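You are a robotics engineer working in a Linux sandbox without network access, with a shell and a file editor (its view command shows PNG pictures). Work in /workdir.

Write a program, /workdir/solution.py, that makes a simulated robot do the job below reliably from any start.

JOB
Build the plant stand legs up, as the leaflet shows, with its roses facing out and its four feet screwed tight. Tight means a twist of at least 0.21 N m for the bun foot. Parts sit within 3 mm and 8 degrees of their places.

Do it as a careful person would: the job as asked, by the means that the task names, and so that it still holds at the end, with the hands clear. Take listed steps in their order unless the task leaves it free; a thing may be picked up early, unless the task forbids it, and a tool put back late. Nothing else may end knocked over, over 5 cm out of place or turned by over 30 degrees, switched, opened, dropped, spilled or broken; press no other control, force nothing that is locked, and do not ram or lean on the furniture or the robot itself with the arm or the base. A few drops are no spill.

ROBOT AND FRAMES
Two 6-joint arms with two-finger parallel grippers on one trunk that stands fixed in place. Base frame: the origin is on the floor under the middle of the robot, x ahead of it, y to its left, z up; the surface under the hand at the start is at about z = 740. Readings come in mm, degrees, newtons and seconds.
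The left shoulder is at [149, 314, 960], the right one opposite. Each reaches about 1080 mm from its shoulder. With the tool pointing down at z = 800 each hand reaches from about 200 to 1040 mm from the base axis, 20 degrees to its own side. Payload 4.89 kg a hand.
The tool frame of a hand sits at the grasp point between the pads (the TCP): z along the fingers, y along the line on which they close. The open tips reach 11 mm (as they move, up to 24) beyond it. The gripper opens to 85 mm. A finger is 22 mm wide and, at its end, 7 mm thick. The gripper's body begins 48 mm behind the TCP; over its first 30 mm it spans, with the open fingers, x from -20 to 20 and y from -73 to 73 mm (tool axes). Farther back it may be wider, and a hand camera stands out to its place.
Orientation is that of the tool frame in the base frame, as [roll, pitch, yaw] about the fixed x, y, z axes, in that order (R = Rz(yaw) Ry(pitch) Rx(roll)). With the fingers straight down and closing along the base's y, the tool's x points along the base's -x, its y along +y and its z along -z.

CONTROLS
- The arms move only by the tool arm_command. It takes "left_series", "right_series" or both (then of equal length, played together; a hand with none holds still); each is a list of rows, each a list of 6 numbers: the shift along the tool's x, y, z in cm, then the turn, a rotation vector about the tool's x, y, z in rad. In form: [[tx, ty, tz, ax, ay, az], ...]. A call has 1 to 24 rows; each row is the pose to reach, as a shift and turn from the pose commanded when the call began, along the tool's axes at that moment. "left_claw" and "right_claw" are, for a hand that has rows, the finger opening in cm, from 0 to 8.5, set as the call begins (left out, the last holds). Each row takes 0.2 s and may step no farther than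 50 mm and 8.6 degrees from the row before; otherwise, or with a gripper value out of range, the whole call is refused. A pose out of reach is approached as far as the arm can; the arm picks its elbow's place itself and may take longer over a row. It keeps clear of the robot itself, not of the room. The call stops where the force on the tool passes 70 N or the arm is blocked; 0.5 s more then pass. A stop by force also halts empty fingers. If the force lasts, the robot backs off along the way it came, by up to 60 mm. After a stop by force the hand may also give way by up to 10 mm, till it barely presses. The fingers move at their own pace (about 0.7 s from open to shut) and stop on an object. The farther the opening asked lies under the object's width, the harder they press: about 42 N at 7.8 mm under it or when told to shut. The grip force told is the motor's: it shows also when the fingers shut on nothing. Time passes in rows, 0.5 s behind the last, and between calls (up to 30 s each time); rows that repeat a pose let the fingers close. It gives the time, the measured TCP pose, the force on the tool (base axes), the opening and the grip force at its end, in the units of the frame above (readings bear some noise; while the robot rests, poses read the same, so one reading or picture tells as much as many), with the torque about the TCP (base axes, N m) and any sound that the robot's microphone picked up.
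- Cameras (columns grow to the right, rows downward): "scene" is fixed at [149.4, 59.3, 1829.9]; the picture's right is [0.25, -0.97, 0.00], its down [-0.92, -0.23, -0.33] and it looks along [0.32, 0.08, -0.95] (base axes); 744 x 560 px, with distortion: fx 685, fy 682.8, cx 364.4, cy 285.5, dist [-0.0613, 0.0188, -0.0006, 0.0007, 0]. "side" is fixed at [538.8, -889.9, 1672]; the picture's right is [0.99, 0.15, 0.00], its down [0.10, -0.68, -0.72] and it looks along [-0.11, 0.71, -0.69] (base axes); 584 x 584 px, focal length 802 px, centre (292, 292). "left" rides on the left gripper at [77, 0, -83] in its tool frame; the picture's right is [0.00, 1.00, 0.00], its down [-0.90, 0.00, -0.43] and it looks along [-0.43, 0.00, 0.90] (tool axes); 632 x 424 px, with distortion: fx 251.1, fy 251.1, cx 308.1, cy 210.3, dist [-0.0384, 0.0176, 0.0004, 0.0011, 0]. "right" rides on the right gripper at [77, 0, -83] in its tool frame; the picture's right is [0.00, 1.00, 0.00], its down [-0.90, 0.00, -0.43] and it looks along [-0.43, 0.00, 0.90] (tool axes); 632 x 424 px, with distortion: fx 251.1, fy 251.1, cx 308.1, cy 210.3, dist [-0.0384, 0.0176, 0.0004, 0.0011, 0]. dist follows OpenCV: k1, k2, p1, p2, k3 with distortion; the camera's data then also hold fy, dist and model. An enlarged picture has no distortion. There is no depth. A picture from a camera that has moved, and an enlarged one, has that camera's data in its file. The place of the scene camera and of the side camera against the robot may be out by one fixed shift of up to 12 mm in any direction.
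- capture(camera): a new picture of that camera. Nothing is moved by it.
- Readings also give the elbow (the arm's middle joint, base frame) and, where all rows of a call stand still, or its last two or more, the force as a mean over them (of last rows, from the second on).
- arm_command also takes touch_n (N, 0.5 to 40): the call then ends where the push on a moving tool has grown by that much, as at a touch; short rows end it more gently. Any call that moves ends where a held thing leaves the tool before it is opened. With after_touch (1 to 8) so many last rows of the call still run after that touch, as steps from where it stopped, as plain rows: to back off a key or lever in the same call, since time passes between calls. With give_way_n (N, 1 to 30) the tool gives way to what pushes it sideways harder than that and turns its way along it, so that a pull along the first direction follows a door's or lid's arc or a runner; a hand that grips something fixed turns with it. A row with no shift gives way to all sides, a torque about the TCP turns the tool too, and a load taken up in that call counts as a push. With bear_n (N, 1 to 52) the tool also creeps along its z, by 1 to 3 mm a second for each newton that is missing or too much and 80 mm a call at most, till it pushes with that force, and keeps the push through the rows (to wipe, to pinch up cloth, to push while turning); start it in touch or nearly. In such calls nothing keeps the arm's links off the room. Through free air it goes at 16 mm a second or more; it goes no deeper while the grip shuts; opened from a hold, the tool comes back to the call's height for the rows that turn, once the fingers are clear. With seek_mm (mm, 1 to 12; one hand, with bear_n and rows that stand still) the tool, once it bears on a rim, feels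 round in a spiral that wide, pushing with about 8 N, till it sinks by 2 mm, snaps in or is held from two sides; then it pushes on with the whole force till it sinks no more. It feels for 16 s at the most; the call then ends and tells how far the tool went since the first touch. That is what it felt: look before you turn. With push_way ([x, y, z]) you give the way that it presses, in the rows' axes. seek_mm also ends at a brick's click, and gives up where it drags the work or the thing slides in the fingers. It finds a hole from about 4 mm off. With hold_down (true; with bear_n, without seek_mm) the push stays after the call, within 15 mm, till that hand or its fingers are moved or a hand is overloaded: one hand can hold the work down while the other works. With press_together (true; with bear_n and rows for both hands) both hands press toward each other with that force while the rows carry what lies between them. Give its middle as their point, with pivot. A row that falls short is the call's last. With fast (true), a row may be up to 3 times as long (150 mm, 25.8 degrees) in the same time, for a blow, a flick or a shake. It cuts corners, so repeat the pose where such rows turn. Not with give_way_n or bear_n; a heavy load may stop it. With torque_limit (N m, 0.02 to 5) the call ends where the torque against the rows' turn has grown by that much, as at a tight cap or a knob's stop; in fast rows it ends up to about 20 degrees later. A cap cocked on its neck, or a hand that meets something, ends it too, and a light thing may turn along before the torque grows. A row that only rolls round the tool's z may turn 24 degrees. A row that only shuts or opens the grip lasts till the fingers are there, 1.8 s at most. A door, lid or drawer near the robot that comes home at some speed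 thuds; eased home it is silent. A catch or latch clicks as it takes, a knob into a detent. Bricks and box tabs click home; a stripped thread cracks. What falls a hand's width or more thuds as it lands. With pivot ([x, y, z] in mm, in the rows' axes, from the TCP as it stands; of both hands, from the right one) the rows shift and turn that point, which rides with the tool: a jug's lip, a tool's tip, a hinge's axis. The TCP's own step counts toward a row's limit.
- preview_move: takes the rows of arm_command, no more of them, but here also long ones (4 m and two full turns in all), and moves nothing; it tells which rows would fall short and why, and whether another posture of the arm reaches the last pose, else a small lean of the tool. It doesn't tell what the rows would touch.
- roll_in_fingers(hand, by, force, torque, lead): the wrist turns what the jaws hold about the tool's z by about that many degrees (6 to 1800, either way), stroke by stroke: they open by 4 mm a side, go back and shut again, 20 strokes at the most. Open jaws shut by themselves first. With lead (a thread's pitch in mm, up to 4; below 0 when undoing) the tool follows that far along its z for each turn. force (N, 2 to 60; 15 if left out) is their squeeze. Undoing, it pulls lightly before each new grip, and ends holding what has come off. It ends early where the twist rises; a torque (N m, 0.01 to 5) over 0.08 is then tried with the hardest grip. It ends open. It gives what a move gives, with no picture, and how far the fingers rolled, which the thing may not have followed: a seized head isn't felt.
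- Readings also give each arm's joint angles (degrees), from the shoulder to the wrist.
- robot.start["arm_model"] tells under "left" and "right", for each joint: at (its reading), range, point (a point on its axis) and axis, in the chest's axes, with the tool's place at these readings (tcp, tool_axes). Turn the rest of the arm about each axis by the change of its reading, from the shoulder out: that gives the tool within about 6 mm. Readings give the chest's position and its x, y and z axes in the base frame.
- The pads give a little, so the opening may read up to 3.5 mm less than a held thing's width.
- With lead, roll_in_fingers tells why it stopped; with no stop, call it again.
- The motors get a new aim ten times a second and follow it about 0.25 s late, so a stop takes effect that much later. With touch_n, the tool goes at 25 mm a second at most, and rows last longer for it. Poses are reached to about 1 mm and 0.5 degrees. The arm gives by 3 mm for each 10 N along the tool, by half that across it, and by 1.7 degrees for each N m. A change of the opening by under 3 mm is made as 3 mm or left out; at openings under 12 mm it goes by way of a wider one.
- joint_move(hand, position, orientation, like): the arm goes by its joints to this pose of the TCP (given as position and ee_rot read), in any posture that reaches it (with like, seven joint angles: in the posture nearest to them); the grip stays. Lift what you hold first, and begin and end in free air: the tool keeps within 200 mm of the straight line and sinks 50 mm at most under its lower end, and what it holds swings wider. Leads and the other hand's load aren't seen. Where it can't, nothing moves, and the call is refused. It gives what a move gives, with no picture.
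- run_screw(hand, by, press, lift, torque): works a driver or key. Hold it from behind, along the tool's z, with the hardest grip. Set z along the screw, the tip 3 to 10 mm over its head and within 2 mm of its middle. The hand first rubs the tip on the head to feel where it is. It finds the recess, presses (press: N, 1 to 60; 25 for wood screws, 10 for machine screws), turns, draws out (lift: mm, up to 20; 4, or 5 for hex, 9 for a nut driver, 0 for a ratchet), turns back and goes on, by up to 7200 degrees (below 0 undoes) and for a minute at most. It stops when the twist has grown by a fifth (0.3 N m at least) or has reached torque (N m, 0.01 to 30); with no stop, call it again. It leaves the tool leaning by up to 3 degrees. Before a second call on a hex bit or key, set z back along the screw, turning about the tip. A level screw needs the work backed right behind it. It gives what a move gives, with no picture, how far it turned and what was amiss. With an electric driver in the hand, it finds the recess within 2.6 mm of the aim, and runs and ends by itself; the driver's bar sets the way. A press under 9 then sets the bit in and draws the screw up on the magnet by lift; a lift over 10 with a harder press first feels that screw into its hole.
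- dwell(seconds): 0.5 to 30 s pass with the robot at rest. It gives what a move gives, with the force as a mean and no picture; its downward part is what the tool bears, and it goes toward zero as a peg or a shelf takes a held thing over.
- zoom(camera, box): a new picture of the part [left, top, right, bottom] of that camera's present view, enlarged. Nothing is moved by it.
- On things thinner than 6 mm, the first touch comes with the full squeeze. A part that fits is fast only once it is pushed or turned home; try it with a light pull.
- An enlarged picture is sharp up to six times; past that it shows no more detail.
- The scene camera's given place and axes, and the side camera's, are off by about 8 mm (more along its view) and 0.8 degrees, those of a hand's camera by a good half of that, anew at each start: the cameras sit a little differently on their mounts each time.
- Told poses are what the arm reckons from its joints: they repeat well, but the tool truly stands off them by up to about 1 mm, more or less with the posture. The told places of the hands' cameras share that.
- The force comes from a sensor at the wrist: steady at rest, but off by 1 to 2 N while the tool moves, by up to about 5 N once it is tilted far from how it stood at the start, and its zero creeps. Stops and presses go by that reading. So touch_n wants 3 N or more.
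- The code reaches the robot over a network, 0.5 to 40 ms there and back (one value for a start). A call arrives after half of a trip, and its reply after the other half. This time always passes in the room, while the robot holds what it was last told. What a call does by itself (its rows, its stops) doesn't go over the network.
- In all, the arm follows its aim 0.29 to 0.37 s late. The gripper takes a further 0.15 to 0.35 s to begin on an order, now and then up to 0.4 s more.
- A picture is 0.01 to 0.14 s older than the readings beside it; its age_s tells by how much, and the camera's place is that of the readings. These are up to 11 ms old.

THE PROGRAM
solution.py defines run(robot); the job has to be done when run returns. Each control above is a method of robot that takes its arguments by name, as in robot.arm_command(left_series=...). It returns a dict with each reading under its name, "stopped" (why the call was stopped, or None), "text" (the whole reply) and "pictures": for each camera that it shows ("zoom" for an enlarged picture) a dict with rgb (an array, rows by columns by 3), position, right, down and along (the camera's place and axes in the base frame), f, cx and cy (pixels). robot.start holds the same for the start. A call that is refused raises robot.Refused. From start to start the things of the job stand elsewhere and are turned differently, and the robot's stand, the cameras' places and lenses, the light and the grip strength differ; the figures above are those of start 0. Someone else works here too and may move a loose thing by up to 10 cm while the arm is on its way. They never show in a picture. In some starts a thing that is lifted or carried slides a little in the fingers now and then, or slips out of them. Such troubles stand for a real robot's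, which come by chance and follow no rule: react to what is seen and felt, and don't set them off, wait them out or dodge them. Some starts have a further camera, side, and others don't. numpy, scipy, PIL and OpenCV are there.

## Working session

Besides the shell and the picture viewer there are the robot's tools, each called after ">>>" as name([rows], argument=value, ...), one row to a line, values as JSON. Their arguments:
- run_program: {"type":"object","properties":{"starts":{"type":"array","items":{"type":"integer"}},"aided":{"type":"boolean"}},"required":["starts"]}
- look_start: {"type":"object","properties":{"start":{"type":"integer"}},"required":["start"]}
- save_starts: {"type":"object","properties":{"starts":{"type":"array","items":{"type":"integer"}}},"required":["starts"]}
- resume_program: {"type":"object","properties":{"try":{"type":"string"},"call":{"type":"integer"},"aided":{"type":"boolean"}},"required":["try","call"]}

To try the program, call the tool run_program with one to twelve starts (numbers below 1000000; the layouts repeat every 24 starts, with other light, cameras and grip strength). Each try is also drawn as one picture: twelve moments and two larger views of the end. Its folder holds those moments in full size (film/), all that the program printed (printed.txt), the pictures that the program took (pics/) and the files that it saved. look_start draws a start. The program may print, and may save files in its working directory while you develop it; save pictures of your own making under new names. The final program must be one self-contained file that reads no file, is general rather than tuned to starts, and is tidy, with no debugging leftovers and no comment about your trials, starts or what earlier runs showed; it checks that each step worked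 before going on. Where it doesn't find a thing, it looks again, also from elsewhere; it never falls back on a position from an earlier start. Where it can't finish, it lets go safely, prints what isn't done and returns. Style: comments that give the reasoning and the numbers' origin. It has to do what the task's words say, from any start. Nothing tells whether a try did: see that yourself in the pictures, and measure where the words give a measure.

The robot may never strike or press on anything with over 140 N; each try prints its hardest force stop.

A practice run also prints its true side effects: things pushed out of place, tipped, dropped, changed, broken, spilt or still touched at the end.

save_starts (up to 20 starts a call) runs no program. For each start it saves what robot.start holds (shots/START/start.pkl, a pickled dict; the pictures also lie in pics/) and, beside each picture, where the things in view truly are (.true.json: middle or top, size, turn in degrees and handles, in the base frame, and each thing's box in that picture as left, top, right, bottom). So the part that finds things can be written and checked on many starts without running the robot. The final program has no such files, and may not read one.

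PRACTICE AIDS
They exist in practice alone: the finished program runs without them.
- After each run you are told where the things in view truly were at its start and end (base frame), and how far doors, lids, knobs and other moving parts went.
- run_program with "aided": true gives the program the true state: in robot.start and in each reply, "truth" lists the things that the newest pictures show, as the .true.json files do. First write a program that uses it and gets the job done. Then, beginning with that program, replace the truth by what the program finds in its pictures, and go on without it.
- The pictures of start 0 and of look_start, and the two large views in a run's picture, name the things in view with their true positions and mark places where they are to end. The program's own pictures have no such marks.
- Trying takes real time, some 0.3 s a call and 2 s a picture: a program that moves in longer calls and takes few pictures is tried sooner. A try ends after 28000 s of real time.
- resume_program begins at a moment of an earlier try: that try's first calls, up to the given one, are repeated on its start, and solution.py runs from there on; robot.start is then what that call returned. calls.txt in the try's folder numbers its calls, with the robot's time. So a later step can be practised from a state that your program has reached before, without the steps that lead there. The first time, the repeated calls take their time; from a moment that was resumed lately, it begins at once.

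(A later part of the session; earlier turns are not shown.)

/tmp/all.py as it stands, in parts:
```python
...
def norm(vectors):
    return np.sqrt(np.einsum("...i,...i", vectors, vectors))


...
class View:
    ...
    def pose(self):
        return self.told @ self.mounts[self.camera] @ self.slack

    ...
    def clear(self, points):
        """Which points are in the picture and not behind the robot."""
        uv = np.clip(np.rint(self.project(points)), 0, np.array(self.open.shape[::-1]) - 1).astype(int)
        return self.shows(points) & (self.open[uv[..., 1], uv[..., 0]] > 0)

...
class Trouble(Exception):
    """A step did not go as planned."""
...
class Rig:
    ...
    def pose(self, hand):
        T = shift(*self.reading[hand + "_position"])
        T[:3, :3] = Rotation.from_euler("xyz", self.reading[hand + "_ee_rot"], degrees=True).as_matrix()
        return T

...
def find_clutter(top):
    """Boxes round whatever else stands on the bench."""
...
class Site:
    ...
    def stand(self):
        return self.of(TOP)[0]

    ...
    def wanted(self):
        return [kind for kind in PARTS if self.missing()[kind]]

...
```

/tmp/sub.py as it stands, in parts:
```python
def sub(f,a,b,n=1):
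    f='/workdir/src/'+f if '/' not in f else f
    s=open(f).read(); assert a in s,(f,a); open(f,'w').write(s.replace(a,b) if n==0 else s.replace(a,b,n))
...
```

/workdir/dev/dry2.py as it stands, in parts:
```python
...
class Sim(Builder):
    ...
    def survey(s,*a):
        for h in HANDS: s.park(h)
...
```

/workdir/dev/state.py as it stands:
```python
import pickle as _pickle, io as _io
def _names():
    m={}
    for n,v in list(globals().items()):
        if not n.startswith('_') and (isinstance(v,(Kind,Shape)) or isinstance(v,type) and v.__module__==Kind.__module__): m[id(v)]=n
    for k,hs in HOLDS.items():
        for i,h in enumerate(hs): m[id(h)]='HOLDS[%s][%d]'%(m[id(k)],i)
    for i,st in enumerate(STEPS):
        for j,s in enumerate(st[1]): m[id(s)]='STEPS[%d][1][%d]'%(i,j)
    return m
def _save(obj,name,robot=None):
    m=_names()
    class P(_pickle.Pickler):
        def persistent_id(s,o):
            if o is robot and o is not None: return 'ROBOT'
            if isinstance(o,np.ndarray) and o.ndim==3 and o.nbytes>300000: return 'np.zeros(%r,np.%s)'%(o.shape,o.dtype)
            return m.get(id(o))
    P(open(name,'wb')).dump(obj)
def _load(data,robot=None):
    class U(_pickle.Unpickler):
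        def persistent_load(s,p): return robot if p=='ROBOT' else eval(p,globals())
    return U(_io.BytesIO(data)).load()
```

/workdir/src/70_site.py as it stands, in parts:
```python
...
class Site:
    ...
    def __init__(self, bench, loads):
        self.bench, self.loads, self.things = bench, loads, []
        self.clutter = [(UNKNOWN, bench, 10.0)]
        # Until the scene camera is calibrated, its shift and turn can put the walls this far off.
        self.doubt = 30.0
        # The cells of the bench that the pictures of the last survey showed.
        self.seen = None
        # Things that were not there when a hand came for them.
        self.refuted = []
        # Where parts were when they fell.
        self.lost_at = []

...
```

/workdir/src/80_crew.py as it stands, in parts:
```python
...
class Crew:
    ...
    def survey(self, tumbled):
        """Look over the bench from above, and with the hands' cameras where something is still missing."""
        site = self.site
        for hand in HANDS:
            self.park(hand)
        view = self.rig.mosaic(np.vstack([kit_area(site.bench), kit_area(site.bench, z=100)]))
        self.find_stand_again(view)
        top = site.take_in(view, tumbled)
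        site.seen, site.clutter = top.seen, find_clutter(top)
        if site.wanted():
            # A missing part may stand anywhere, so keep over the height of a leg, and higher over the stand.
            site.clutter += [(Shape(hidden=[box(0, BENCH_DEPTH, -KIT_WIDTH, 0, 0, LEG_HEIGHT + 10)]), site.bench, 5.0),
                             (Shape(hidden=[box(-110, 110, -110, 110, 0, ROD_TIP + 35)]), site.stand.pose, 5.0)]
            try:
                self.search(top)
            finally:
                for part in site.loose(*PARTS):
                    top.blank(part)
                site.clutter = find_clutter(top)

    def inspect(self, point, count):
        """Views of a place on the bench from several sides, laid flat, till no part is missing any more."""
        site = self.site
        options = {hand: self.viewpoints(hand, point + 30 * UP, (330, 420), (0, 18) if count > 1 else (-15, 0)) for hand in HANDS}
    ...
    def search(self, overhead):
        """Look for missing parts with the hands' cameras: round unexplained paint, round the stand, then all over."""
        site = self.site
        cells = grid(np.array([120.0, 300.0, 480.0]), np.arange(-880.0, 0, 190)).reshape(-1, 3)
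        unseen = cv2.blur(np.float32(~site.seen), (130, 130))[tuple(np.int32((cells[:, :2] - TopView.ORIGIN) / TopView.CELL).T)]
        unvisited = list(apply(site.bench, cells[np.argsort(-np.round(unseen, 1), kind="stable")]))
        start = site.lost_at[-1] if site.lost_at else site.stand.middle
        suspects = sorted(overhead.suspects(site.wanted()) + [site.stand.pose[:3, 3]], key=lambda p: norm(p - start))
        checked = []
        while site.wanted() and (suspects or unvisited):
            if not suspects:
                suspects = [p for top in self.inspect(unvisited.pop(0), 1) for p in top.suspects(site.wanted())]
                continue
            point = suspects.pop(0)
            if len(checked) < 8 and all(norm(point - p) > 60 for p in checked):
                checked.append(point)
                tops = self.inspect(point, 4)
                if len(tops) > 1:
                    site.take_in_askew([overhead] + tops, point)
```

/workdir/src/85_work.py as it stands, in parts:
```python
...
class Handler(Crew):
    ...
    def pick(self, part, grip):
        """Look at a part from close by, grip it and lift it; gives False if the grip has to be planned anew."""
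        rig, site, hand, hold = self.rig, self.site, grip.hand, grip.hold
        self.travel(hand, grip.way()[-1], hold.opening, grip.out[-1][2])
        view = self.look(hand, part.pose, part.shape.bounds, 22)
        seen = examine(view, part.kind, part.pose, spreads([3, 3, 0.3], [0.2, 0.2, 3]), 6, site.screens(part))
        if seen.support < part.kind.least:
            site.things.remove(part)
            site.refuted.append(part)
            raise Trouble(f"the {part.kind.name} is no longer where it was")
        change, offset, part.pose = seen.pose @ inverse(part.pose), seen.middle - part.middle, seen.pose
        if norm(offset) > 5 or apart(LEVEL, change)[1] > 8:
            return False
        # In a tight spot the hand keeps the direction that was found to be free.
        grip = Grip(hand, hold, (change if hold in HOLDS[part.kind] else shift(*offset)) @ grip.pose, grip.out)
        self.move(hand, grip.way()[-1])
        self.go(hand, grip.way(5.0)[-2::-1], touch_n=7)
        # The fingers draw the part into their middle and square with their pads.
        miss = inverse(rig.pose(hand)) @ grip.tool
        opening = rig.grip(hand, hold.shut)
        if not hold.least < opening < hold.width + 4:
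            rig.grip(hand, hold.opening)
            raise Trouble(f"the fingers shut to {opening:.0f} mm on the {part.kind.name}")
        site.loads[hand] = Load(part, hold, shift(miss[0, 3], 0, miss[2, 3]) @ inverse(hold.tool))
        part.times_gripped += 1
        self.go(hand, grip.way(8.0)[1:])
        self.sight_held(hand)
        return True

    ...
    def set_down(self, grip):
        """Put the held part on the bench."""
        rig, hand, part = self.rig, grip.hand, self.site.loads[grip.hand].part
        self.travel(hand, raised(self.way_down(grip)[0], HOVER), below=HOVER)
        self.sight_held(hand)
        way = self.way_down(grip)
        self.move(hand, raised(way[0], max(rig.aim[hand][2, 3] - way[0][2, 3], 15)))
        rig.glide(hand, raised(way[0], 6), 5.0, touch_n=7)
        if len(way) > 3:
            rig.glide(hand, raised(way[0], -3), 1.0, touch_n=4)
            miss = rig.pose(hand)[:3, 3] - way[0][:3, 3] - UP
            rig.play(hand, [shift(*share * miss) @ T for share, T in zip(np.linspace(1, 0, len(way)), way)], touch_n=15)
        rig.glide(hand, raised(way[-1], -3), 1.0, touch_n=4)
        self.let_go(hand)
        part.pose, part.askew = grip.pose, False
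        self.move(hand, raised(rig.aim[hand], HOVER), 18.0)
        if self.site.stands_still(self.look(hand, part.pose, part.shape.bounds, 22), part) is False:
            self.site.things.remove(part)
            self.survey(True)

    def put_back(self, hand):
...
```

```bash
cd /workdir; cat src/90_build.py
```

```text
# ---------------------------------------------------------------- putting the stand together

TIGHT = 0.3     # N m; the 0.21 asked for, and three times the torque sensor's scatter
PITCH = 1.0     # of the rods' M6 thread


def rods_at(kind, seat):
    """The rods that tell where a part goes. A rail's far rod is behind the fingers; the other three stand in for it."""
    if kind is RAILS:
        return [T[:3, 3] for T in at_corners(0)]
    return apply(seat, [[-ROD_PITCH, 0, 0], [ROD_PITCH, 0, 0]] if kind is APRONS else [[0, 0, 0]])


class Builder(Handler):
    """Takes the parts from the bench to their seats."""

    def sight_stand(self, hand):
        """Follow small shifts of the stand, if enough of it shows; tightening a foot turns it by some degrees."""
        site, view = self.site, self.look(hand)
        rails = [part for part in site.built_in() if part.kind is RAILS]
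        shape, place, own = (CROSS, rails[0].seat, rails) if len(rails) == 2 else (STAND, LEVEL, [site.stand])
        others = screens(site.things, site.stand.middle, *own)
        for mm, degrees, reach in ((2, 0.7, 4), (5, 3, 12), (8, 5, 22)):
            T, support = fit([view], shape, site.stand.pose @ place, lying_freedom(mm, degrees), reach, others)
            if support > 0.6 and len(Edges(view, shape, T, 1.2, others).points) > 60:
                site.move_stand(T @ inverse(place))
                return

    def sight_built(self, hand, part, fresh=False):
        """Measure where a part sits on the stand, and if it is fresh there, which way round; gives whether it was found."""
        site, kind = self.site, part.kind
        view, others = self.look(hand, part.pose, part.shape.bounds), site.screens(part)
        freedom, reach = spreads([1, 1, 4 if fresh else 0.2], [0.1, 0.1, 4]), 10 if fresh else 3
        # A block is free to spin on its rod.
        for spin in range(0, 90, 10) if kind is BLOCKS else [0]:
            T, support = fit([view], part.shape, part.pose @ turn("z", spin), freedom, reach, others)
            if support > kind.least + 0.2 * (spin > 0):
                break
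        else:
            return False
        part.pose = right_way_round(view, kind, T, others) if fresh or spin else T
        part.place = inverse(site.stand.pose) @ part.pose
        # One picture tells the height to about 3 mm.
        off, turned = apart(part.seat, part.place)
        if off > 7 or turned > 8:
            part.seat = None
            raise Trouble(f"a {kind.name} doesn't sit as it should")
        return True

    def sight_tips(self, hand, rods):
        """The stand's pose as the tips of these rods show it."""
        site = self.site
        views, others = [], site.screens(site.stand)
        for rod in rods:
            T = site.stand.pose @ shift(*rod[:2], ROD_TIP)
            if self.rig.lens(hand).shows(T[:3, 3], 12):
                views.append(self.look(hand, T, box(-3, 3, -3, 3, -14, 0)))
        freedom = spreads([2, 2, 0.1], [0.02, 0.02, 0.5 * (len(views) > 1)])
        T, support = fit(views, TIPS, site.stand.pose, freedom, 4, others) if views else (None, 0.0)
        if support < 0.5:
            raise Trouble("the stand is no longer where it was")
        return T

    def sight_seat(self, hand, kind, seat):
        """The pose that a part takes at a seat, measured on the very rods or slots that it goes onto."""
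        if kind is not APRONS:
            return self.sight_tips(hand, rods_at(kind, seat)) @ seat
        blocks = [min(self.site.of(BLOCKS), key=lambda b: norm(b.seat[:3, 3] - rod)) for rod in rods_at(kind, seat)]
        if not all([self.sight_built(hand, block) for block in blocks]):
            raise Trouble("a corner block is no longer where it was")
        # The tongues reach into the slots from 16 to 12 mm off the rods.
        ends = [apply(block.pose, slot) for block, slot in zip(blocks, ([14, 0, 0], [0, 14, 0]))]
        T = self.site.stand.pose @ seat
        twist = heading(ends[1] - ends[0]) - heading(T[:3, 0])
        return shift(*np.mean(ends, 0)[:2], T[2, 3]) @ turn("z", twist) @ shift(*-T[:3, 3]) @ T

    def check_hold(self, hand, found):
        """A part that has tipped, or a long one that has slid, is better set down and gripped anew."""
        load = self.site.loads[hand]
        limits = np.array((4.0, 4.0) if load.part.kind in LONG else (20.0, 8.0)) * (1 + load.part.times_gripped // 4)
        if not found or np.any(load.slip() > limits):
            raise BadHold(f"the {load.part.kind.name} has slid in the fingers")

    def aiming_pose(self, hand, seat, hover):
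        """A pose beside `hover` from which neither the fingers nor their part hide what it goes onto."""
        def merit(offset):
            tool = shift(*offset) @ hover
            lens = self.rig.lens(hand, tool)
            seen = lens.shows(marks, 12) & in_sight(lens.eye, marks, [(fingers, tool, 3.0), (load.part.shape, tool @ load.seated, 2.0)])
            # Should the part fall, it is easier to get at beside the stand than inside it.
            return seen.mean() - 0.002 * norm(offset) + 0.002 * offset @ unit(stand[:3, :3] @ seat[:3, 3] * [1, 1, 0])

        load, stand = self.site.loads[hand], self.site.stand.pose
        fingers, kind = Shape(hidden=finger_boxes(self.rig.opening(hand))), load.part.kind
        ring = (BOARD + BLOCK_HEIGHT, 16) if kind is APRONS else (ROD_TIP, 7)
        marks = apply(stand, np.vstack([ring_marks(*rod[:2], *ring, 1, 8)[:, :3] for rod in rods_at(kind, seat)]))
        across = hover[:3, 1]
        offsets = [y * across + x * np.cross(across, UP) for y in (-40, 40, -58, 58) for x in (0, -25, 25)]
        room, skin = self._room(hand, NO_ARM), self._skin(hand, None)
        poses = (shift(*offset) @ hover for offset in sorted(offsets, key=merit, reverse=True))
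        return next((T for T in poses if room.gap_along([T], skin) > 0), hover)

    def take_aim(self, hand, seat, spin, high):
        """Measure the held part and its seat from the same place, so that the camera's errors cancel."""
        site, load = self.site, self.site.loads[hand]
        self.check_hold(hand, True)
        hover = load.tool_for(raised(site.stand.pose @ seat @ spin, high))
        self.travel(hand, self.aiming_pose(hand, seat, hover), below=high)
        self.check_hold(hand, self.sight_held(hand, closely=True))
        self.sight_stand(hand)
        return self.sight_seat(hand, load.part.kind, seat) @ spin

    def release_height(self, hand, pose, high):
        """How far above its seat a part has to be let go, as it now sits in the fingers, for the hand to stay clear."""
        load = self.site.loads[hand]
        room, tool = self._room(hand, NO_ARM), load.tool_for(pose)
        # A rail is let go just short of where the two notches can catch, so that it is free to find its way.
        for early in [RAIL_HEIGHT + 1.5] if load.part.kind is RAILS else EARLY.get(load.part.kind, [0]):
            way = [raised(tool, h) for h in np.linspace(early, high, 9)]
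            gap = min(room.gap_along(way, hand_skin(opening)) for opening in (load.hold.width, load.hold.opening))
            if gap > (1.5 if 0 < early < 12 else -1.5):
                return early
        raise BadHold(f"the {load.part.kind.name} sits too badly in the fingers")

    def start_on(self, hand, pose, mouth, feel):
        """Bring a part down past the rods' tips or the slots' rims; gives whether it went in."""
        rig, load = self.rig, self.site.loads[hand]
        tool, kind = load.tool_for(pose), load.part.kind
        self.move(hand, raised(tool, rig.pose(hand)[2, 3] - tool[2, 3]))
        if kind is APRONS and rig.glide(hand, raised(tool, mouth + 35), 20.0):
            return False
        offset = self.line_up(hand, raised(tool, mouth + 5))
        if offset is None:
            return False
        free_torque = rig.torque(hand) if kind in LONG else None
        rig.glide(hand, raised(tool, mouth - (10.5 if kind is RAILS else 8)) @ offset, 1.5, touch_n=5)
        if feel and kind not in LONG and rig.pose(hand)[2, 3] - tool[2, 3] > mouth - 4:
            rig.bear_down(hand, 12, np.zeros((2, 3)), seek_mm=3)
        if rig.pose(hand)[2, 3] - tool[2, 3] > mouth - 4:
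            return False
        # A long part that catches at one end tips in the fingers, which takes 0.2 N m, before the force tells.
        return kind not in LONG or abs((rig.torque(hand) - free_torque) @ tool[:3, 1]) < 0.13

    def lower(self, hand, pose, early):
        """Let a part that has been started slide down till it is seated, or `early` short of that."""
        rig, load = self.rig, self.site.loads[hand]

        def left():
            return (rig.pose(hand) @ load.seated)[2, 3] - pose[2, 3] - early

        for nudge in ring_marks(0, 0, 3, 1.0, 1, 7)[[0, 3, 6, 2, 5, 1, 4, 0], :3]:
            stopped = left() > 6 and rig.glide(hand, raised(rig.aim[hand], 4 - left()), 5.0, touch_n=14)
            if not stopped:
                rig.glide(hand, raised(rig.aim[hand], -left() - 2 * (early == 0)), 1.5, touch_n=6)
            if left() > 3 and load.part.kind is not APRONS:
                self.sight_held(hand)
            if left() < 3:
                return
            # A tip or an edge has caught inside; ease off and come down a little to one side.
            self.move(hand, shift(*nudge) @ rig.aim[hand])
        raise BadHold(f"the {load.part.kind.name} sticks above its seat")

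    def feel_top(self, hand, point, over, forces=()):
        """How far a part's top is above the point where it belongs, felt with shut fingers that start `over` it.

        While it stands proud, they rub it down with these forces in turn.
        """
        rig, tool = self.rig, self.rig.aim[hand]
        lowest_tip = [np.clip(-200 * tool[2, 0], -11, 11), 0, tip_reach(0)]
        tool = shift(*point - apply(tool, lowest_tip)) @ tool
        self.move(hand, raised(rig.aim[hand], tool[2, 3] + over - rig.aim[hand][2, 3]), 12.0)
        self.move(hand, raised(tool, over))
        rig.grip(hand, 0)
        rig.glide(hand, raised(tool, -4), 1.5, touch_n=4)
        for force in forces:
            if rig.pose(hand)[2, 3] - tool[2, 3] < 2.5:
                break
            # The circle is wider than the play on the rods, the joints' sticking and the arm's give together.
            rig.bear_down(hand, force, np.vstack([ring_marks(0, 0, 0, 3.5, 1, 10)[:, :3]] * 2 + [np.zeros((2, 3))]))
        proud = rig.pose(hand)[2, 3] - tool[2, 3]
        self.move(hand, raised(tool, over), 12.0)
        return proud

    def press_home(self, hand, pose, load, early):
        """Press an apron or a rail onto its seat; gives whether it is down."""
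        kind = load.part.kind
        # The rods leave room over an apron only where it was held; the upper rail is pressed on the crossing.
        along = apply(inverse(load.seated), [0, 0, tip_reach(0)])[0]
        point = apply(pose, [0.0 if pose[2, 2] < 0 else along, 0, 0])
        point[2] = apply(pose, kind.shape.hull)[:, 2].max()
        return self.feel_top(hand, point, early + 8, (6, 10, 16)) < 2.5

    def roll(self, hand, pose, way):
        """Turn a foot on (way 1) or off (-1) till it stops or comes free; gives the reason for the stop."""
        rig = self.rig
        # The thread takes four turns, and a call makes about three.
        for _ in range(4):
            stopped = rig.call("roll_in_fingers", hand=hand, by=1800 * way, force=20, lead=PITCH * way,
                               torque=TIGHT if way > 0 else 3 * TIGHT)["stopped"]
            rig.aim[hand] = rig.pose(hand)
            if stopped:
                return stopped
            # The strokes drift off the foot's axis.
            self.move(hand, shift(*pose[:2, 3] - rig.aim[hand][:2, 3]) @ rig.aim[hand])
        return ""

    def screw(self, hand, pose):
        """Screw on a foot that has been started on its rod; if it doesn't end tight and down on the rail, take it off again."""
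        rig, load = self.rig, self.site.loads[hand]
        rig.glide(hand, raised(rig.aim[hand], -4), 1.0, touch_n=4)
        del self.site.loads[hand]
        tight, tool = "torque asked" in self.roll(hand, pose, 1), rig.aim[hand]
        proud = self.feel_top(hand, pose[:3, 3] + FOOT_HEIGHT * UP, 20)
        if not tight or proud > 2:
            rig.grip(hand, load.hold.opening)
            self.move(hand, shift(*load.tool_for(raised(pose, proud))[:3, 3] - tool[:3, 3]) @ tool, 5.0)
            self.roll(hand, pose, -1)
            rig.grip(hand, load.hold.shut)
            self.site.loads[hand] = load
            raise BadHold("a bun foot doesn't screw down")

    def thread(self, hand, seat, spin):
        """Start the held part on its rods or in its slots, and lower it or screw it down."""
        rig, site, load = self.rig, self.site, self.site.loads[hand]
        kind = load.part.kind
        high = ROD_TIP + SIGHT - seat_height(kind, seat)
        for attempt in range(3):
            pose = self.take_aim(hand, seat, spin, high)
            early = self.release_height(hand, site.stand.pose @ seat @ spin, high)
            if self.start_on(hand, pose, BLOCK_HEIGHT if kind is APRONS else high - SIGHT, attempt > 0):
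                return self.screw(hand, pose) if kind is FEET else self.lower(hand, pose, early)
            self.move(hand, raised(rig.aim[hand], pose[2, 3] + high - load.part.pose[2, 3]), 18.0)
        raise BadHold(f"the {kind.name} doesn't go on")

    def put_on(self, grip, seat):
        """Put the held part on its seat, and make sure by touch and by sight that it is there."""
        rig, site, hand = self.rig, self.site, grip.hand
        load, part = site.loads[hand], site.loads[hand].part
        kind, spin = part.kind, inverse(site.stand.pose @ seat) @ grip.pose
        try:
            self.thread(hand, seat, spin)
        except Dropped:
            # A part that was already lined up has most likely fallen onto its seat.
            if kind is FEET or norm((part.pose - site.stand.pose @ seat)[:2, 3]) > 6:
                raise
            part.lost = False
        pose = site.stand.pose @ seat @ spin
        site.loads.pop(hand, None)
        rig.grip(hand, load.hold.opening)
        # The rods keep the hand off blocks and legs, which have nothing to catch on.
        down = kind not in LONG or self.press_home(hand, pose, load, part.pose[2, 3] - pose[2, 3])
        part.seat = part.place = seat
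        site.move_stand(site.stand.pose)
        above = load.tool_for(pose)[2, 3] + ROD_TIP + SIGHT - seat_height(kind, seat) - 30
        self.move(hand, raised(rig.aim[hand], max(above - rig.aim[hand][2, 3], 20)), 18.0)
        self.sight_stand(hand)
        if not (kind is FEET or self.sight_built(hand, part, fresh=True) and down):
            part.seat, part.lost = None, True
            raise Trouble(f"the {kind.name} isn't down on its seat")

    def lift_clear(self):
        """Raise each busy hand, with what it holds, over what is near it."""
        rig, site = self.rig, self.site
        site.forget_lost()
        for hand in HANDS:
            if not self.parked[hand]:
                lowest = apply(rig.pose(hand), self._skin(hand, None))[:, 2].min()
                near = norm(rig.pose(hand)[:2, 3] - site.stand.pose[:2, 3]) < 170
                rise = site.bench[2, 3] + (ROD_TIP + 25 if near else 30) - lowest
                if rise > 0:
                    rig.glide(hand, raised(rig.pose(hand), rise), 12.0)

    def recover(self, troubles):
        """Get the hands clear and empty; unless only a hold was bad, look over the bench anew."""
        self.lift_clear()
        if self.site.loads and len(troubles) > 1:
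            self.survey(True)
        for hand in list(self.site.loads):
            self.put_back(hand)
        if not all(isinstance(trouble, BadHold) for trouble in troubles):
            self.survey(True)

    def advance(self, kind, seats):
        """Make one move toward filling one of these seats."""
        site = self.site
        if not site.loose(kind):
            site.refuted.clear()
            raise Trouble(f"a {kind.name} is not to be found")
        busy = next((hand for hand in HANDS if not self.parked[hand]), None)
        plan = Planner(self.rig, site).next_move(site.loose(kind), seats, busy)
        if not plan:
            raise Trouble(f"no hand can get at a {kind.name}")
        part, pick, put, seat = plan
        try:
            if self.pick(part, pick):
                self.set_down(put) if seat is None else self.put_on(put, seat)
        except Trouble as trouble:
            if not isinstance(trouble, (BadHold, Dropped)):
                part.mishaps.append((pick.hand, pick.hold))
            raise

    def steps_left(self):
        """The leaflet's steps that aren't finished: the kind of part, its free seats, and how many are to go on."""
        for kind, seats, count in STEPS:
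            taken = [part.seat for part in self.site.built_in() if part.kind is kind]
            done = sum(any(T is seat for seat in seats) for T in taken)
            if done < count:
                # The second rail goes across the first.
                yield kind, [seat for seat in seats if not any(T[:3, 0] @ seat[:3, 0] > 0.9 for T in taken)], count - done

    def build(self):
        """Work through the steps; give up when many moves and troubles in a row bring nothing."""
        most, effort, troubles = 0, 0, []
        for kind, seats, _ in iter(lambda: next(self.steps_left(), None), None):
            built = len(self.site.built_in())
            most, effort = max(most, built), 0 if built > most else effort + (3 if troubles else 1)
            if effort > 50:
                return
            try:
                if troubles:
                    self.recover(troubles)
                    troubles = []
                else:
                    self.advance(kind, seats)
            except Trouble as trouble:
                print(trouble)
                troubles.append(trouble)

    def stand_down(self):
        """Leave both hands empty and away from the work."""
        self.lift_clear()
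        for step, hands in ((self.put_back, list(self.site.loads)), (self.park, HANDS)):
            for hand in hands:
                try:
                    step(hand)
                except Trouble as trouble:
                    print(trouble)


def run(robot):
    builder = Builder(robot)
    try:
        builder.calibrate()
        builder.survey(False)
        builder.build()
    except Trouble as trouble:
        print(trouble)
    builder.stand_down()
    left = [f"{count} x {kind.name}" for kind, _, count in builder.steps_left()]
    print("Not done; still to go on: " + ", ".join(left) if left else "The stand is built and its feet are tight.")
```

```bash
cd /workdir; cat dev/build.py; cat dev/trace*.py 2>/dev/null; ls dev; cat dev/brief.py; cat dev/lib.py
```

```text
"""build.py            tidy file
build.py t [hook.py]         with trace; the hook runs at import
build.py t RUN N [hook.py]   resume from state N of that run"""
import sys,glob,os,base64,zlib
files=sorted(glob.glob('/workdir/src/*.py'))
s=''.join(open(f).read() for f in files)
a=sys.argv[1:]
if a:
    st=hook=extra=''
    if len(a)==2: extra=open(a[1]).read()
    if len(a)>2:
        f=glob.glob(f'/workdir/runs/{a[1]}*/state{int(a[2]):04d}.pkl')[0]; print(f)
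        st=base64.b64encode(zlib.compress(open(f,'rb').read())).decode()
    if len(a)>3: hook=open(a[3]).read()
    s+='\n\n'+open('/workdir/dev/state.py').read()+open('/workdir/dev/trace.py').read()+f'_RESUME={st!r}\n_HOOK={hook!r}\n'+extra
open('/workdir/solution.py','w').write(s); compile(s,'solution.py','exec'); print(len(s.splitlines()),'lines')
import time as _time, traceback as _tb
np.set_printoptions(suppress=True,precision=1,linewidth=200)
_t0=_time.time(); _N=[0]
_LOG=open('log.txt','w')
def print(*a,**k): import builtins; builtins.print(*a,file=_LOG,flush=True)
def _log(*a): print('%4.0f c%d'%(_time.time()-_t0,_N[0]),*a,flush=True)
_call=Rig.call
def _c(self,control,**k):
    _N[0]+=1; r=_call(self,control,**k)
    if r.get('stopped') and 'as much as was asked' not in r['stopped']: _log('STOP',r['stopped'][:200])
    for l in r['text'].split('\n'):
        if 'leant' in l: _log('NOTE',l[:150])
        if 'sound' in l or 'heard' in l: _log('SOUND',l[:150])
    return r
Rig.call=_c
_quiet=[0,0]
_vi=View.__init__
def _v(self,camera,picture,mounts): _vi(self,camera,picture,mounts); self.raw=picture
View.__init__=_v
_look=Rig.look
def _l(self,*a,**k):
    _N[0]+=1; v=_look(self,*a,**k); v.n=_N[0]; return v
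Rig.look=_l
_z=Rig.mosaic
def _zz(self,*a,**k):
    z=Rig._zoom
    def cnt(s,*a): _N[0]+=1; return z(s,*a)
    Rig._zoom=cnt
    try: v=_z(self,*a,**k)
    finally: Rig._zoom=z
    v.n=_N[0]; _keep(v,'mosaic'); return v
Rig.mosaic=_zz
def _keep(v,tag,**k):
    raw={a:b for a,b in v.raw.items() if a!='rgb'}; raw['open']=np.packbits(v.open)
    _pickle.dump(dict(jpg=cv2.imencode('.jpg',v.raw['rgb'],[cv2.IMWRITE_JPEG_QUALITY,97,cv2.IMWRITE_JPEG_SAMPLING_FACTOR,cv2.IMWRITE_JPEG_SAMPLING_FACTOR_444])[1],raw=raw,camera=v.camera,mounts=dict(v.mounts),tool=getattr(v,'tool',None),**k),open('v%04d_%s.pkl'%(getattr(v,'n',0),tag),'wb'))
def _dump(b,*then): _save((b,_N[0],then),'state%04d.pkl'%_N[0],b.rig.robot)
def _wrap(cls,name,before=None,after=None):
    f=getattr(cls,name)
    def g(self,*a,**k):
        x=before(self,*a,**k) if before else None
        r=f(self,*a,**k)
        if after: after(self,x,r,*a,**k)
        return r
    setattr(cls,name,g)
_ti=Trouble.__init__
Trouble.__init__=lambda s,*a:(_ti(s,*a),_log('TROUBLE',*a))[0]
def _tw(T): t=to_twist(T); return np.r_[t[:3],np.degrees(t[3:])]
def _lean(h): return round(np.degrees(np.arctan2(-h.tool[2,0],-h.tool[2,2])))
_wrap(Crew,'calibrate',before=lambda s:_quiet.__setitem__(0,1),after=lambda s,x,r:_quiet.__setitem__(0,0) or _log('calibrated',*[_tw(m) for c,m in s.rig.mounts.items()],'stand',s.site.stand.pose[:3,3],round(heading(s.site.stand.pose[:3,0]),2)))
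_wrap(Crew,'survey',after=lambda s,x,r,*a:_log('survey missing',{k.name:n for k,n in s.site.missing().items() if n},'clutter',len(s.site.clutter),*['%s%s'%(k.name.split()[-1][:3],[int(100*t.support) for t in s.site.loose(k)]) for k in (TOP,SHEET,PEGS,RACKS)+PARTS]))
_wrap(Builder,'advance',before=lambda s,*a:_dump(s))
_wrap(Builder,'recover',before=lambda s,*a:_dump(s,'recover',*a))
_wrap(Builder,'put_on',before=lambda s,*a:_dump(s,'put_on',*a))
_wrap(Builder,'pick',before=lambda s,p,g:_log('PICK',p.kind.name,p.middle.round(),g.hand,'lean',_lean(g.hold),'z %.0f'%(g.hold.tool@[0,0,tip_reach(g.hold.width),1])[2],'cost %.1f'%g.cost))
_wrap(Builder,'aiming_pose',after=lambda s,x,r,h,seat,hover:_log('   aim',(r-hover)[:3,3]@hover[:3,:3],'open %.1f'%s.rig.opening(h)))
def _ask(s,tops,centre):
    for t in tops: _keep(t.view,'search')
    _pickle.dump(dict(views=[t.view.n for t in tops],centre=centre,truth=_TR[0],bench=s.bench,wanted=[k.name for k in s.wanted()],things=[(t.kind.name,t.pose) for t in s.things]),open('ask%04d.pkl'%_N[0],'wb'))
    _quiet[1]=1; return list(s.things)
def _ask2(s,x,r,tops,centre):
    _quiet[1]=0
    _log('NOTE askew at',centre.round(),len(tops),[(t.kind.name,round(t.support,2),t.middle.round(),round(np.degrees(np.arccos(t.pose[2,2]))),*([(_true(t)['centre']-t.middle).round(),_true(t)['tilt']] if _true(t) else [])) for t in s.things if t not in x])
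_wrap(Site,'take_in_askew',before=_ask,after=_ask2)
_wrap(Builder,'set_down',before=lambda s,g:_log('set down at',g.pose[:3,3].round()))
_wrap(Builder,'way_down',after=lambda s,x,r,g:len(r)>1 and _log('NOTE arc of',len(r)))
_wrap(Builder,'feel_top',after=lambda s,x,r,*a:_log('   proud %.1f'%r))
_wrap(Rig,'bear_down',before=lambda s,h,*a,**k:s.pose(h)[2,3],after=lambda s,x,r,h,f,*a,**k:_log('NOTE bear',f,k,'sank %.1f'%(x-s.pose(h)[2,3]),s.force(h)))
_TQ=[]
_wrap(Rig,'torque',after=lambda s,x,r,h:_TQ.append(r@s.pose(h)[:3,:3]))
def _so(s,x,r,h,pose,mouth,feel):
    l=s.site.loads[h]; _log('   mouth',r,'%.1f'%((s.rig.pose(h)@l.seated)[2,3]-pose[2,3]-mouth),s.rig.force(h),100*(_TQ[1]-_TQ[0]) if len(_TQ)==2 else ''); _TQ.clear()
_wrap(Builder,'start_on',after=_so)
_wrap(Builder,'lower',after=lambda s,x,r,h,pose,e:_log('   down',e,'%.1f'%((s.rig.pose(h)@s.site.loads[h].seated)[2,3]-pose[2,3]-e),s.rig.force(h)))
_TR=[None]
def _true(p):
    c=[t for t in _TR[0] or () if p.kind.name.split()[-1] in t['name']]
    return min([t for t in c if norm(t['centre']-p.middle)<70],key=lambda t:norm(t['centre']-p.middle),default=None)
def _sh(s,x,r,h,closely=False):
    l=s.site.loads[h]; p=l.part; tool=s.rig.pose(h); t=_true(p); tl=lambda T:round(np.degrees(np.arccos(min(abs(T[2,2]),1))),1)
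    mid=lambda T:apply(T,p.shape.middle*[1,1,1])
    _log('   sight',r,'C'*closely,'slip %.1f %.1f'%l.slip(),*(['| true-taken',apply(inverse(tool),t['centre'])-mid(l.taken),'true-est',apply(inverse(tool),t['centre'])-mid(l.seated),'tilt true',t['tilt'],'est',tl(tool@l.seated),'taken',tl(tool@l.taken)] if t else []))
_wrap(Builder,'sight_held',after=_sh)
class _Proxy:
    def __init__(s,r): s.r=r
    def __getattr__(s,n):
        f=getattr(s.r,n)
        if n not in ('zoom','capture'): return f
        def g(**k): r=f(**k); _TR[0]=r.get('truth'); _TR[0]=_TR[0].get('things') if isinstance(_TR[0],dict) else _TR[0]; return r
        return g
_fit=fit
def _name(shape): return next((n for n,v in globals().items() if v is shape),'?')
def fit(views,shape,T,*a,**k):
    r=_fit(views,shape,T,*a,**k)
    if views[0].camera!='scene':
        name=_name(shape); F=shift(*apply(T,shape.middle))
        if not _quiet[0] and _quiet[-1]==0: _log('   fit',name,'%.2f'%r[1],_tw(inverse(F)@r[0]@inverse(T)@F))
        for v in views*(_quiet[-1]==0): _keep(v,name,T0=T,T=r[0],args=a[:2],others=[(_name(o[0]),o[1],o[2]) for o in (a[2] if len(a)>2 else k.get('others',()))],frame=a[3] if len(a)>3 else k.get('frame'))
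    return r
_fh=find_held
def find_held(view,shape,T,others,*a):
    _quiet[1]=1
    try: r=_fh(view,shape,T,others,*a)
    finally: _quiet[1]=0
    pads=view.tool@PADS; _log('   held %.2f'%r[0],_tw(inverse(pads)@r[1]@inverse(T)@pads)[[0,1,2,4]])
    _keep(view,_name(shape)+'.h',truth=_TR[0],T0=T,T=r[1],others=[(_name(o[0]),o[1],o[2]) for o in others])
    return r
_run=run
def run(robot):
    robot=_Proxy(robot)
    try:
        if _RESUME:
            import base64,zlib
            b,_N[0],then=_load(zlib.decompress(base64.b64decode(_RESUME)),robot)
            if _HOOK: globals().update(b=b,then=then); exec(_HOOK,globals())
            else:
                if then: getattr(b,then[0])(*then[1:])
                b.build(); b.stand_down()
        else: _run(robot)
    except Exception: print(_tb.format_exc()[-1500:])
    _log('end cpu %.0f'%_time.process_time())
basic.py
brief.py
build.py
dry.py
dry2.py
lib.py
mont.py
probe_mosaic.py
raw.py
show.py
state.py
trace.py
import sys,glob,re
for d in sorted(glob.glob(f'/workdir/runs/{sys.argv[1]}*'),key=lambda d:int(d.split('start')[1])):
    if len(sys.argv)>2 and d.split('start')[1] not in sys.argv[2:]: continue
    print('==',d.split('/')[-1]); last=''; n=0; prev=''
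    for l in open(d+'/log.txt'):
        l=re.sub(r' +',' ',l.strip())
        if 'PICK' in l: last=' '.join(l.split()[1:2]+l.split()[3:]); continue
        odd=any(k in l for k in ('TROUBLE','STOP','SOUND','set down','Error','Not done','end cpu','mouth False','NOTE','is built')) or ('survey' in l and '{}' not in l)
        if 'torque asked' in l: odd=False
        m=re.search(r'held ([\d.]+)',l)
        if m: odd=float(m[1])<0.55
        m=re.search(r'slip ([\d.]+) ([\d.]+)',l)
        if m:
            odd=max(float(m[1]),float(m[2]))>4 and m[0]!=prev; prev=m[0]
            t=re.search(r'true-est \[(.*?)\]',l)
            if t and 'sight True' in l: odd=odd or max(abs(float(x)) for x in t[1].split())>4.5
        m=re.search(r'down [\d.]+ ([-\d.]+)',l)
        if m: odd=float(m[1])>2.5
        m=re.search(r'proud ([-\d.]+)',l)
        if m: odd=abs(float(m[1]))>1.8
        if odd:
            n+=1
            if n>int(__import__('os').environ.get('N',40)): break
            if last: print('  >',last); last=''
            l=re.sub(r'^\d+ ','',l).replace('; the commanded pose is now the measured one','').replace('stopped in ','')
            print('   ',re.sub(r' (clutter \d+) .*',r' \1',l)[:150])
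import glob,os,sys,pickle,time,json
def source(upto='99'):
    return ''.join(open(f).read() for f in sorted(glob.glob('/workdir/src/*.py')) if os.path.basename(f)[:2]<=upto)
exec(compile(source(),'all','exec'))
open('/tmp/all.py','w').write(source())
from PIL import Image, ImageDraw
def overlay(view,items,scale=1,others=()):
    im=Image.fromarray(np.clip(view.rgb,0,255).astype(np.uint8)); im=im.resize((int(im.width*scale),int(im.height*scale)),Image.BICUBIC); d=ImageDraw.Draw(im)
    for shape,T in items:
        e=Edges(view,shape,T,1.2,others); off,cl=e.nearest(0.4)
        ok=(np.abs(off)<np.maximum(.55,.8*e.pixel))&(cl>0)
        for (u,v),o in zip((view.project(e.points)+.5)*scale,ok): d.ellipse([u-1,v-1,u+.5,v+.5],fill=(0,200,0) if o else (255,0,0))
    return im
def mont(ims,cols,path='/workdir/pics/m.png',labels=None):
    w=max(i.width for i in ims); h=max(i.height for i in ims)
    M=Image.new('RGB',(w*cols,h*((len(ims)+cols-1)//cols)))
    for k,i in enumerate(ims):
        if labels: ImageDraw.Draw(i).text((3,3),str(labels[k]),fill=(255,0,0))
        M.paste(i,((k%cols)*w,(k//cols)*h))
    M.save(path)
def plane(view,T,ra,rb,s,grid=10,ax=(0,1)):
    A,B=np.meshgrid(np.arange(ra[0],ra[1],1/s)+.5/s,np.arange(rb[0],rb[1],1/s)+.5/s); X=np.zeros(A.shape+(3,)); X[...,ax[0]]=A; X[...,ax[1]]=B
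    im=Image.fromarray(np.clip(view.colours(apply(T,X)),0,255).astype(np.uint8)); d=ImageDraw.Draw(im,'RGBA')
    for x in np.arange(np.ceil(ra[0]/grid)*grid,ra[1],grid):
        d.line([((x-ra[0])*s,0),((x-ra[0])*s,im.height)],fill=(255,0,0,70)); d.text(((x-ra[0])*s+1,1),'%g'%x,fill=(255,0,0))
    for y in np.arange(np.ceil(rb[0]/grid)*grid,rb[1],grid):
        d.line([(0,(y-rb[0])*s),(im.width,(y-rb[0])*s)],fill=(255,0,0,70)); d.text((1,(y-rb[0])*s+1),'%g'%y,fill=(255,0,0))
    return im
np.set_printoptions(suppress=True,precision=2,linewidth=160)
from scipy.spatial import cKDTree
def dimfit(groups,make,P,free,poses,mounts,cams=(),spreadseq=(1.0,.7,.5,.4,.3,.3,.3),zfree=.3,others=(),tilt=1e-6):
    """groups: list of (views sharing one slack, [pose index...]); make(**P)->Shape"""
    P=dict(P); nv=len(groups); cams=list(cams)
    iD=0; iC=len(free); iV=iC+6*len(cams); iT=iV+6*nv; N=iT+6*len(poses)
    doubt=np.r_[[2.]*len(free),np.tile(spreads([5]*3,[1]*3),len(cams)),np.tile(spreads([.2]*3,[.03]*3),nv),np.tile(spreads([20,20,zfree],[tilt,tilt,20]),len(poses))]
    total=np.zeros(N)
    for sp in spreadseq:
        S=make(**P); Sd=[make(**{**P,k:P[k]+.01}) for k in free]
        H=np.diag(doubt**-2); g=-total/doubt**2; res=[]
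        for gi,(vs,idx) in enumerate(groups):
            for v in vs:
                for j in idx:
                    T=poses[j]; e=Edges(v,S,T,2.5*sp,others)
                    if not len(e.points): continue
                    o,w=e.equations(sp); J=np.zeros((len(o),N)); eye=apply(inverse(T),v.eye)
                    for k,s in enumerate(Sd):
                        q=apply(T,s.lines(eye)[0]); d,i=cKDTree(q).query(e.points); J[:,k]=np.where(d<.05,np.sum((q[i]-e.points)*e.across,1)/.01,0)
                    J[:,iV+6*gi:iV+6*gi+6]=-e.slopes(v.pose)
                    if v.camera in cams: k=iC+6*cams.index(v.camera); J[:,k:k+6]=-e.slopes(v.pose)
                    J[:,iT+6*j:iT+6*j+6]=e.slopes(shift(*T[:3,3]))
                    H+=J.T@(J*w[:,None]); g+=J.T@(o*w); res+=list(o[w>1])
        st=np.linalg.solve(H,g); total+=st
        for k,n in enumerate(free): P[n]+=st[k]
        for k,c in enumerate(cams): mounts[c]=mounts[c]@from_twist(st[iC+6*k:iC+6*k+6])
        for gi,(vs,idx) in enumerate(groups):
            for v in vs: v.slack=v.slack@from_twist(st[iV+6*gi:iV+6*gi+6])
        for j in range(len(poses)):
            F=shift(*poses[j][:3,3]); poses[j]=F@from_twist(st[iT+6*j:iT+6*j+6])@inverse(F)@poses[j]
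    sd=np.sqrt(np.diag(np.linalg.inv(H)))
    print({k:'%.2f+-%.2f'%(P[k],sd[i]) for i,k in enumerate(free)},'rms %.3f'%np.std(res),len(res))
    return P
def mosaics():
    out={}
    for f in sorted(glob.glob('/workdir/runs/*/mosaic.pkl')):
        out[int(f.split('start')[1].split('/')[0])]=f
    return dict(sorted(out.items()))
def truth(s):
    f=glob.glob(f'/workdir/shots/{s%24}/pics/*scene*.true.json')
    return json.load(open(f[0]))['things'] if f else []
class Fake:
    def __init__(s,st): s.start=st
def rig_for(s,reading=None):
    rig=Rig(Fake(pickle.load(open(f'/workdir/shots/{s%24}/start.pkl','rb'))))
    if reading: rig.reading.update(reading)
    return rig
def load_mosaic(s):
    d=pickle.load(open(mosaics()[s],'rb')); rig=rig_for(s,d['reading']); m=d['mosaic']
    if 'open' not in m: m['open']=cv2.erode((m['rgb'].max(-1)>0).astype(np.uint8),np.ones((9,9),np.uint8))
    return rig,rig._view('scene',d['scene']),rig._view('scene',m)
def load_view(f):
    d=pickle.load(open(f,'rb')); raw=dict(d['raw']); raw['rgb']=cv2.imdecode(d['jpg'],1); h,w=raw['rgb'].shape[:2]
    raw['open']=np.unpackbits(raw['open'])[:h*w].reshape(h,w); v=View(d['camera'],raw,d['mounts']); v.tool=d['tool']; v.d=d
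    if 'others' in d: v.others=[(globals()[n],T,m) for n,T,m in d['others']]
    return v
def load_site(f):
    d=pickle.load(open(f,'rb')); s=int(f.split('start')[1].split('/')[0].split('_')[0]); rig=rig_for(s,d['reading']); rig.mounts.update(d['mounts'])
    site=Site(d["bench"],rig.loads); site.doubt=0; site.seen=d['seen']; site.clutter=[(Shape(hidden=b),T,m) for b,T,m in d['clutter']]
    K={k.name:k for k in (TOP,PEGS,RACKS,SHEET)+PARTS}
    for n,T,seat,sup in d['things']: t=Thing(K[n],T,sup); t.seat=seat; site.things.append(t)
    return rig,site
def show(files,cols=3,scale=1,path='/workdir/pics/m.png'):
    """fit files; those of one picture are drawn together"""
    by={}
    for f in files: by.setdefault(f.rsplit('_',1)[0],[]).append(f)
    ims=[]
    for k,fs in by.items():
        vs=[load_view(f) for f in fs]; ims.append(overlay(vs[0],[(globals()[f.rsplit('_',1)[1][:-4].split('.')[0]],v.d['T']) for f,v in zip(fs,vs) if 'T' in v.d],scale))
    mont(ims,cols,path,labels=[k.split('/')[-1] for k in by])
exec(open('/workdir/dev/state.py').read())
def state(run,n=None):
    fs=sorted(glob.glob(f'/workdir/runs/{run.rstrip("/")}/state*.pkl')); f=fs[0] if n is None else fs[-1] if n<0 else [f for f in fs if int(f[-8:-4])<=n][-1]
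    return _load(open(f,'rb').read())[0]
def full(run,n):
    f=[f for f in sorted(glob.glob(f'/workdir/runs/{run}/state*.pkl')) if int(f[-8:-4])<=n][-1]
    return _load(open(f,'rb').read())
def nm(shape): return next((n for n,v in globals().items() if v is shape),'?')
```

```bash
cd /workdir; cat /tmp/sub.py; cat > /tmp/e1.py <<'EOF'
exec(open('/tmp/sub.py').read())
sub('80_crew','''        start = site.lost_at[-1] if site.lost_at else site.stand.middle
        suspects = sorted(overhead.suspects(site.wanted()) + [site.stand.pose[:3, 3]], key=lambda p: norm(p - start))
        checked = []
''','''        suspects, checked = [], []
        for start in site.lost_at[::-1]:
            near = [p for p in overhead.suspects(site.wanted()) + [site.stand.pose[:3, 3]] if norm((p - start)[:2]) < 350]
            suspects += sorted(near, key=lambda p: norm(p - start)) + [np.r_[start[:2], site.bench[2, 3]]]
''')
sub('80_crew','''"""Look for missing parts with the hands' cameras: round unexplained paint, round the stand, then all over."""''',
 '''"""Look for missing parts with the hands' cameras: near where they were lost, then all over, hidden places first."""''')
sub('80_crew','''                site.clutter = find_clutter(top)

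    def inspect''','''                site.clutter = find_clutter(top)
        if not site.wanted():
            site.lost_at.clear()

    def inspect''')
sub('85_work','''            site.things.remove(part)
            site.refuted.append(part)
''','''            part.lost = True
            site.refuted.append(part)
''')
sub('85_work','''            self.site.things.remove(part)
            self.survey(True)
''','''            part.lost = True
            raise Trouble(f"the {part.kind.name} has not stayed where it was put")
''')
sub('70_site','''        # Where parts were when they fell.''','''        # Where the parts that are missing were last known to be.''')
EOF
python3 /tmp/e1.py; python3 dev/build.py t; (OMP_NUM_THREADS=1 timeout 560 python3 dev/dry2.py 0 1 2 3 5 8 > /tmp/dry2.out 2>&1; tail -20 /tmp/dry2.out)
```

```text
def sub(f,a,b,n=1):
    f='/workdir/src/'+f if '/' not in f else f
    s=open(f).read(); assert a in s,(f,a); open(f,'w').write(s.replace(a,b) if n==0 else s.replace(a,b,n))
def between(f,a,b,new):
    f='/workdir/src/'+f if '/' not in f else f
    s=open(f).read(); i=s.index(a); j=s.index(b,i+1) if b else len(s); open(f,'w').write(s[:i]+new+s[j:])
2801 lines
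0 picks 23 rows 1483 off 0 gap 99 T=64  | 
1 picks 19 rows 1102 off 0 gap 91 T=21  | 
2 picks 20 rows 1253 off 0 gap 99 T=25  | 
3 picks 19 rows 1132 off 0 gap 99 T=20  | 
5 picks 21 rows 1231 off 9 gap 99 T=27  | 
8 picks 24 rows 1759 off 12 gap 93 T=70  | Traceback (most recent call last):
  File "/tmp/e1.py", line 2, in <module>
    sub('80_crew','''        start = site.lost_at[-1] if site.lost_at else site.stand.middle
    ~~~^^^^^^^^^^^^^^^^^^^^^^^^^^^^^^^^^^^^^^^^^^^^^^^^^^^^^^^^^^^^^^^^^^^^^^^^^^^^^^^^^^^^^
            suspects = sorted(overhead.suspects(site.wanted()) + [site.stand.pose[:3, 3]], key=lambda p: norm(p - start))
            ^^^^^^^^^^^^^^^^^^^^^^^^^^^^^^^^^^^^^^^^^^^^^^^^^^^^^^^^^^^^^^^^^^^^^^^^^^^^^^^^^^^^^^^^^^^^^^^^^^^^^^^^^^^^^
    ...<4 lines>...
                suspects += sorted(near, key=lambda p: norm(p - start)) + [np.r_[start[:2], site.bench[2, 3]]]
                ^^^^^^^^^^^^^^^^^^^^^^^^^^^^^^^^^^^^^^^^^^^^^^^^^^^^^^^^^^^^^^^^^^^^^^^^^^^^^^^^^^^^^^^^^^^^^^
    ''')
    ^^^^
  File "<string>", line 3, in sub
FileNotFoundError: [Errno 2] No such file or directory: '/workdir/src/80_crew'
```

```bash
cd /workdir; sed -i "s|f='/workdir/src/'+f if '/' not in f else f|f='/workdir/src/'+f.replace('.py','')+'.py' if '/' not in f else f|" /tmp/sub.py; python3 /tmp/e1.py; python3 dev/build.py t
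```

```text
2804 lines
```

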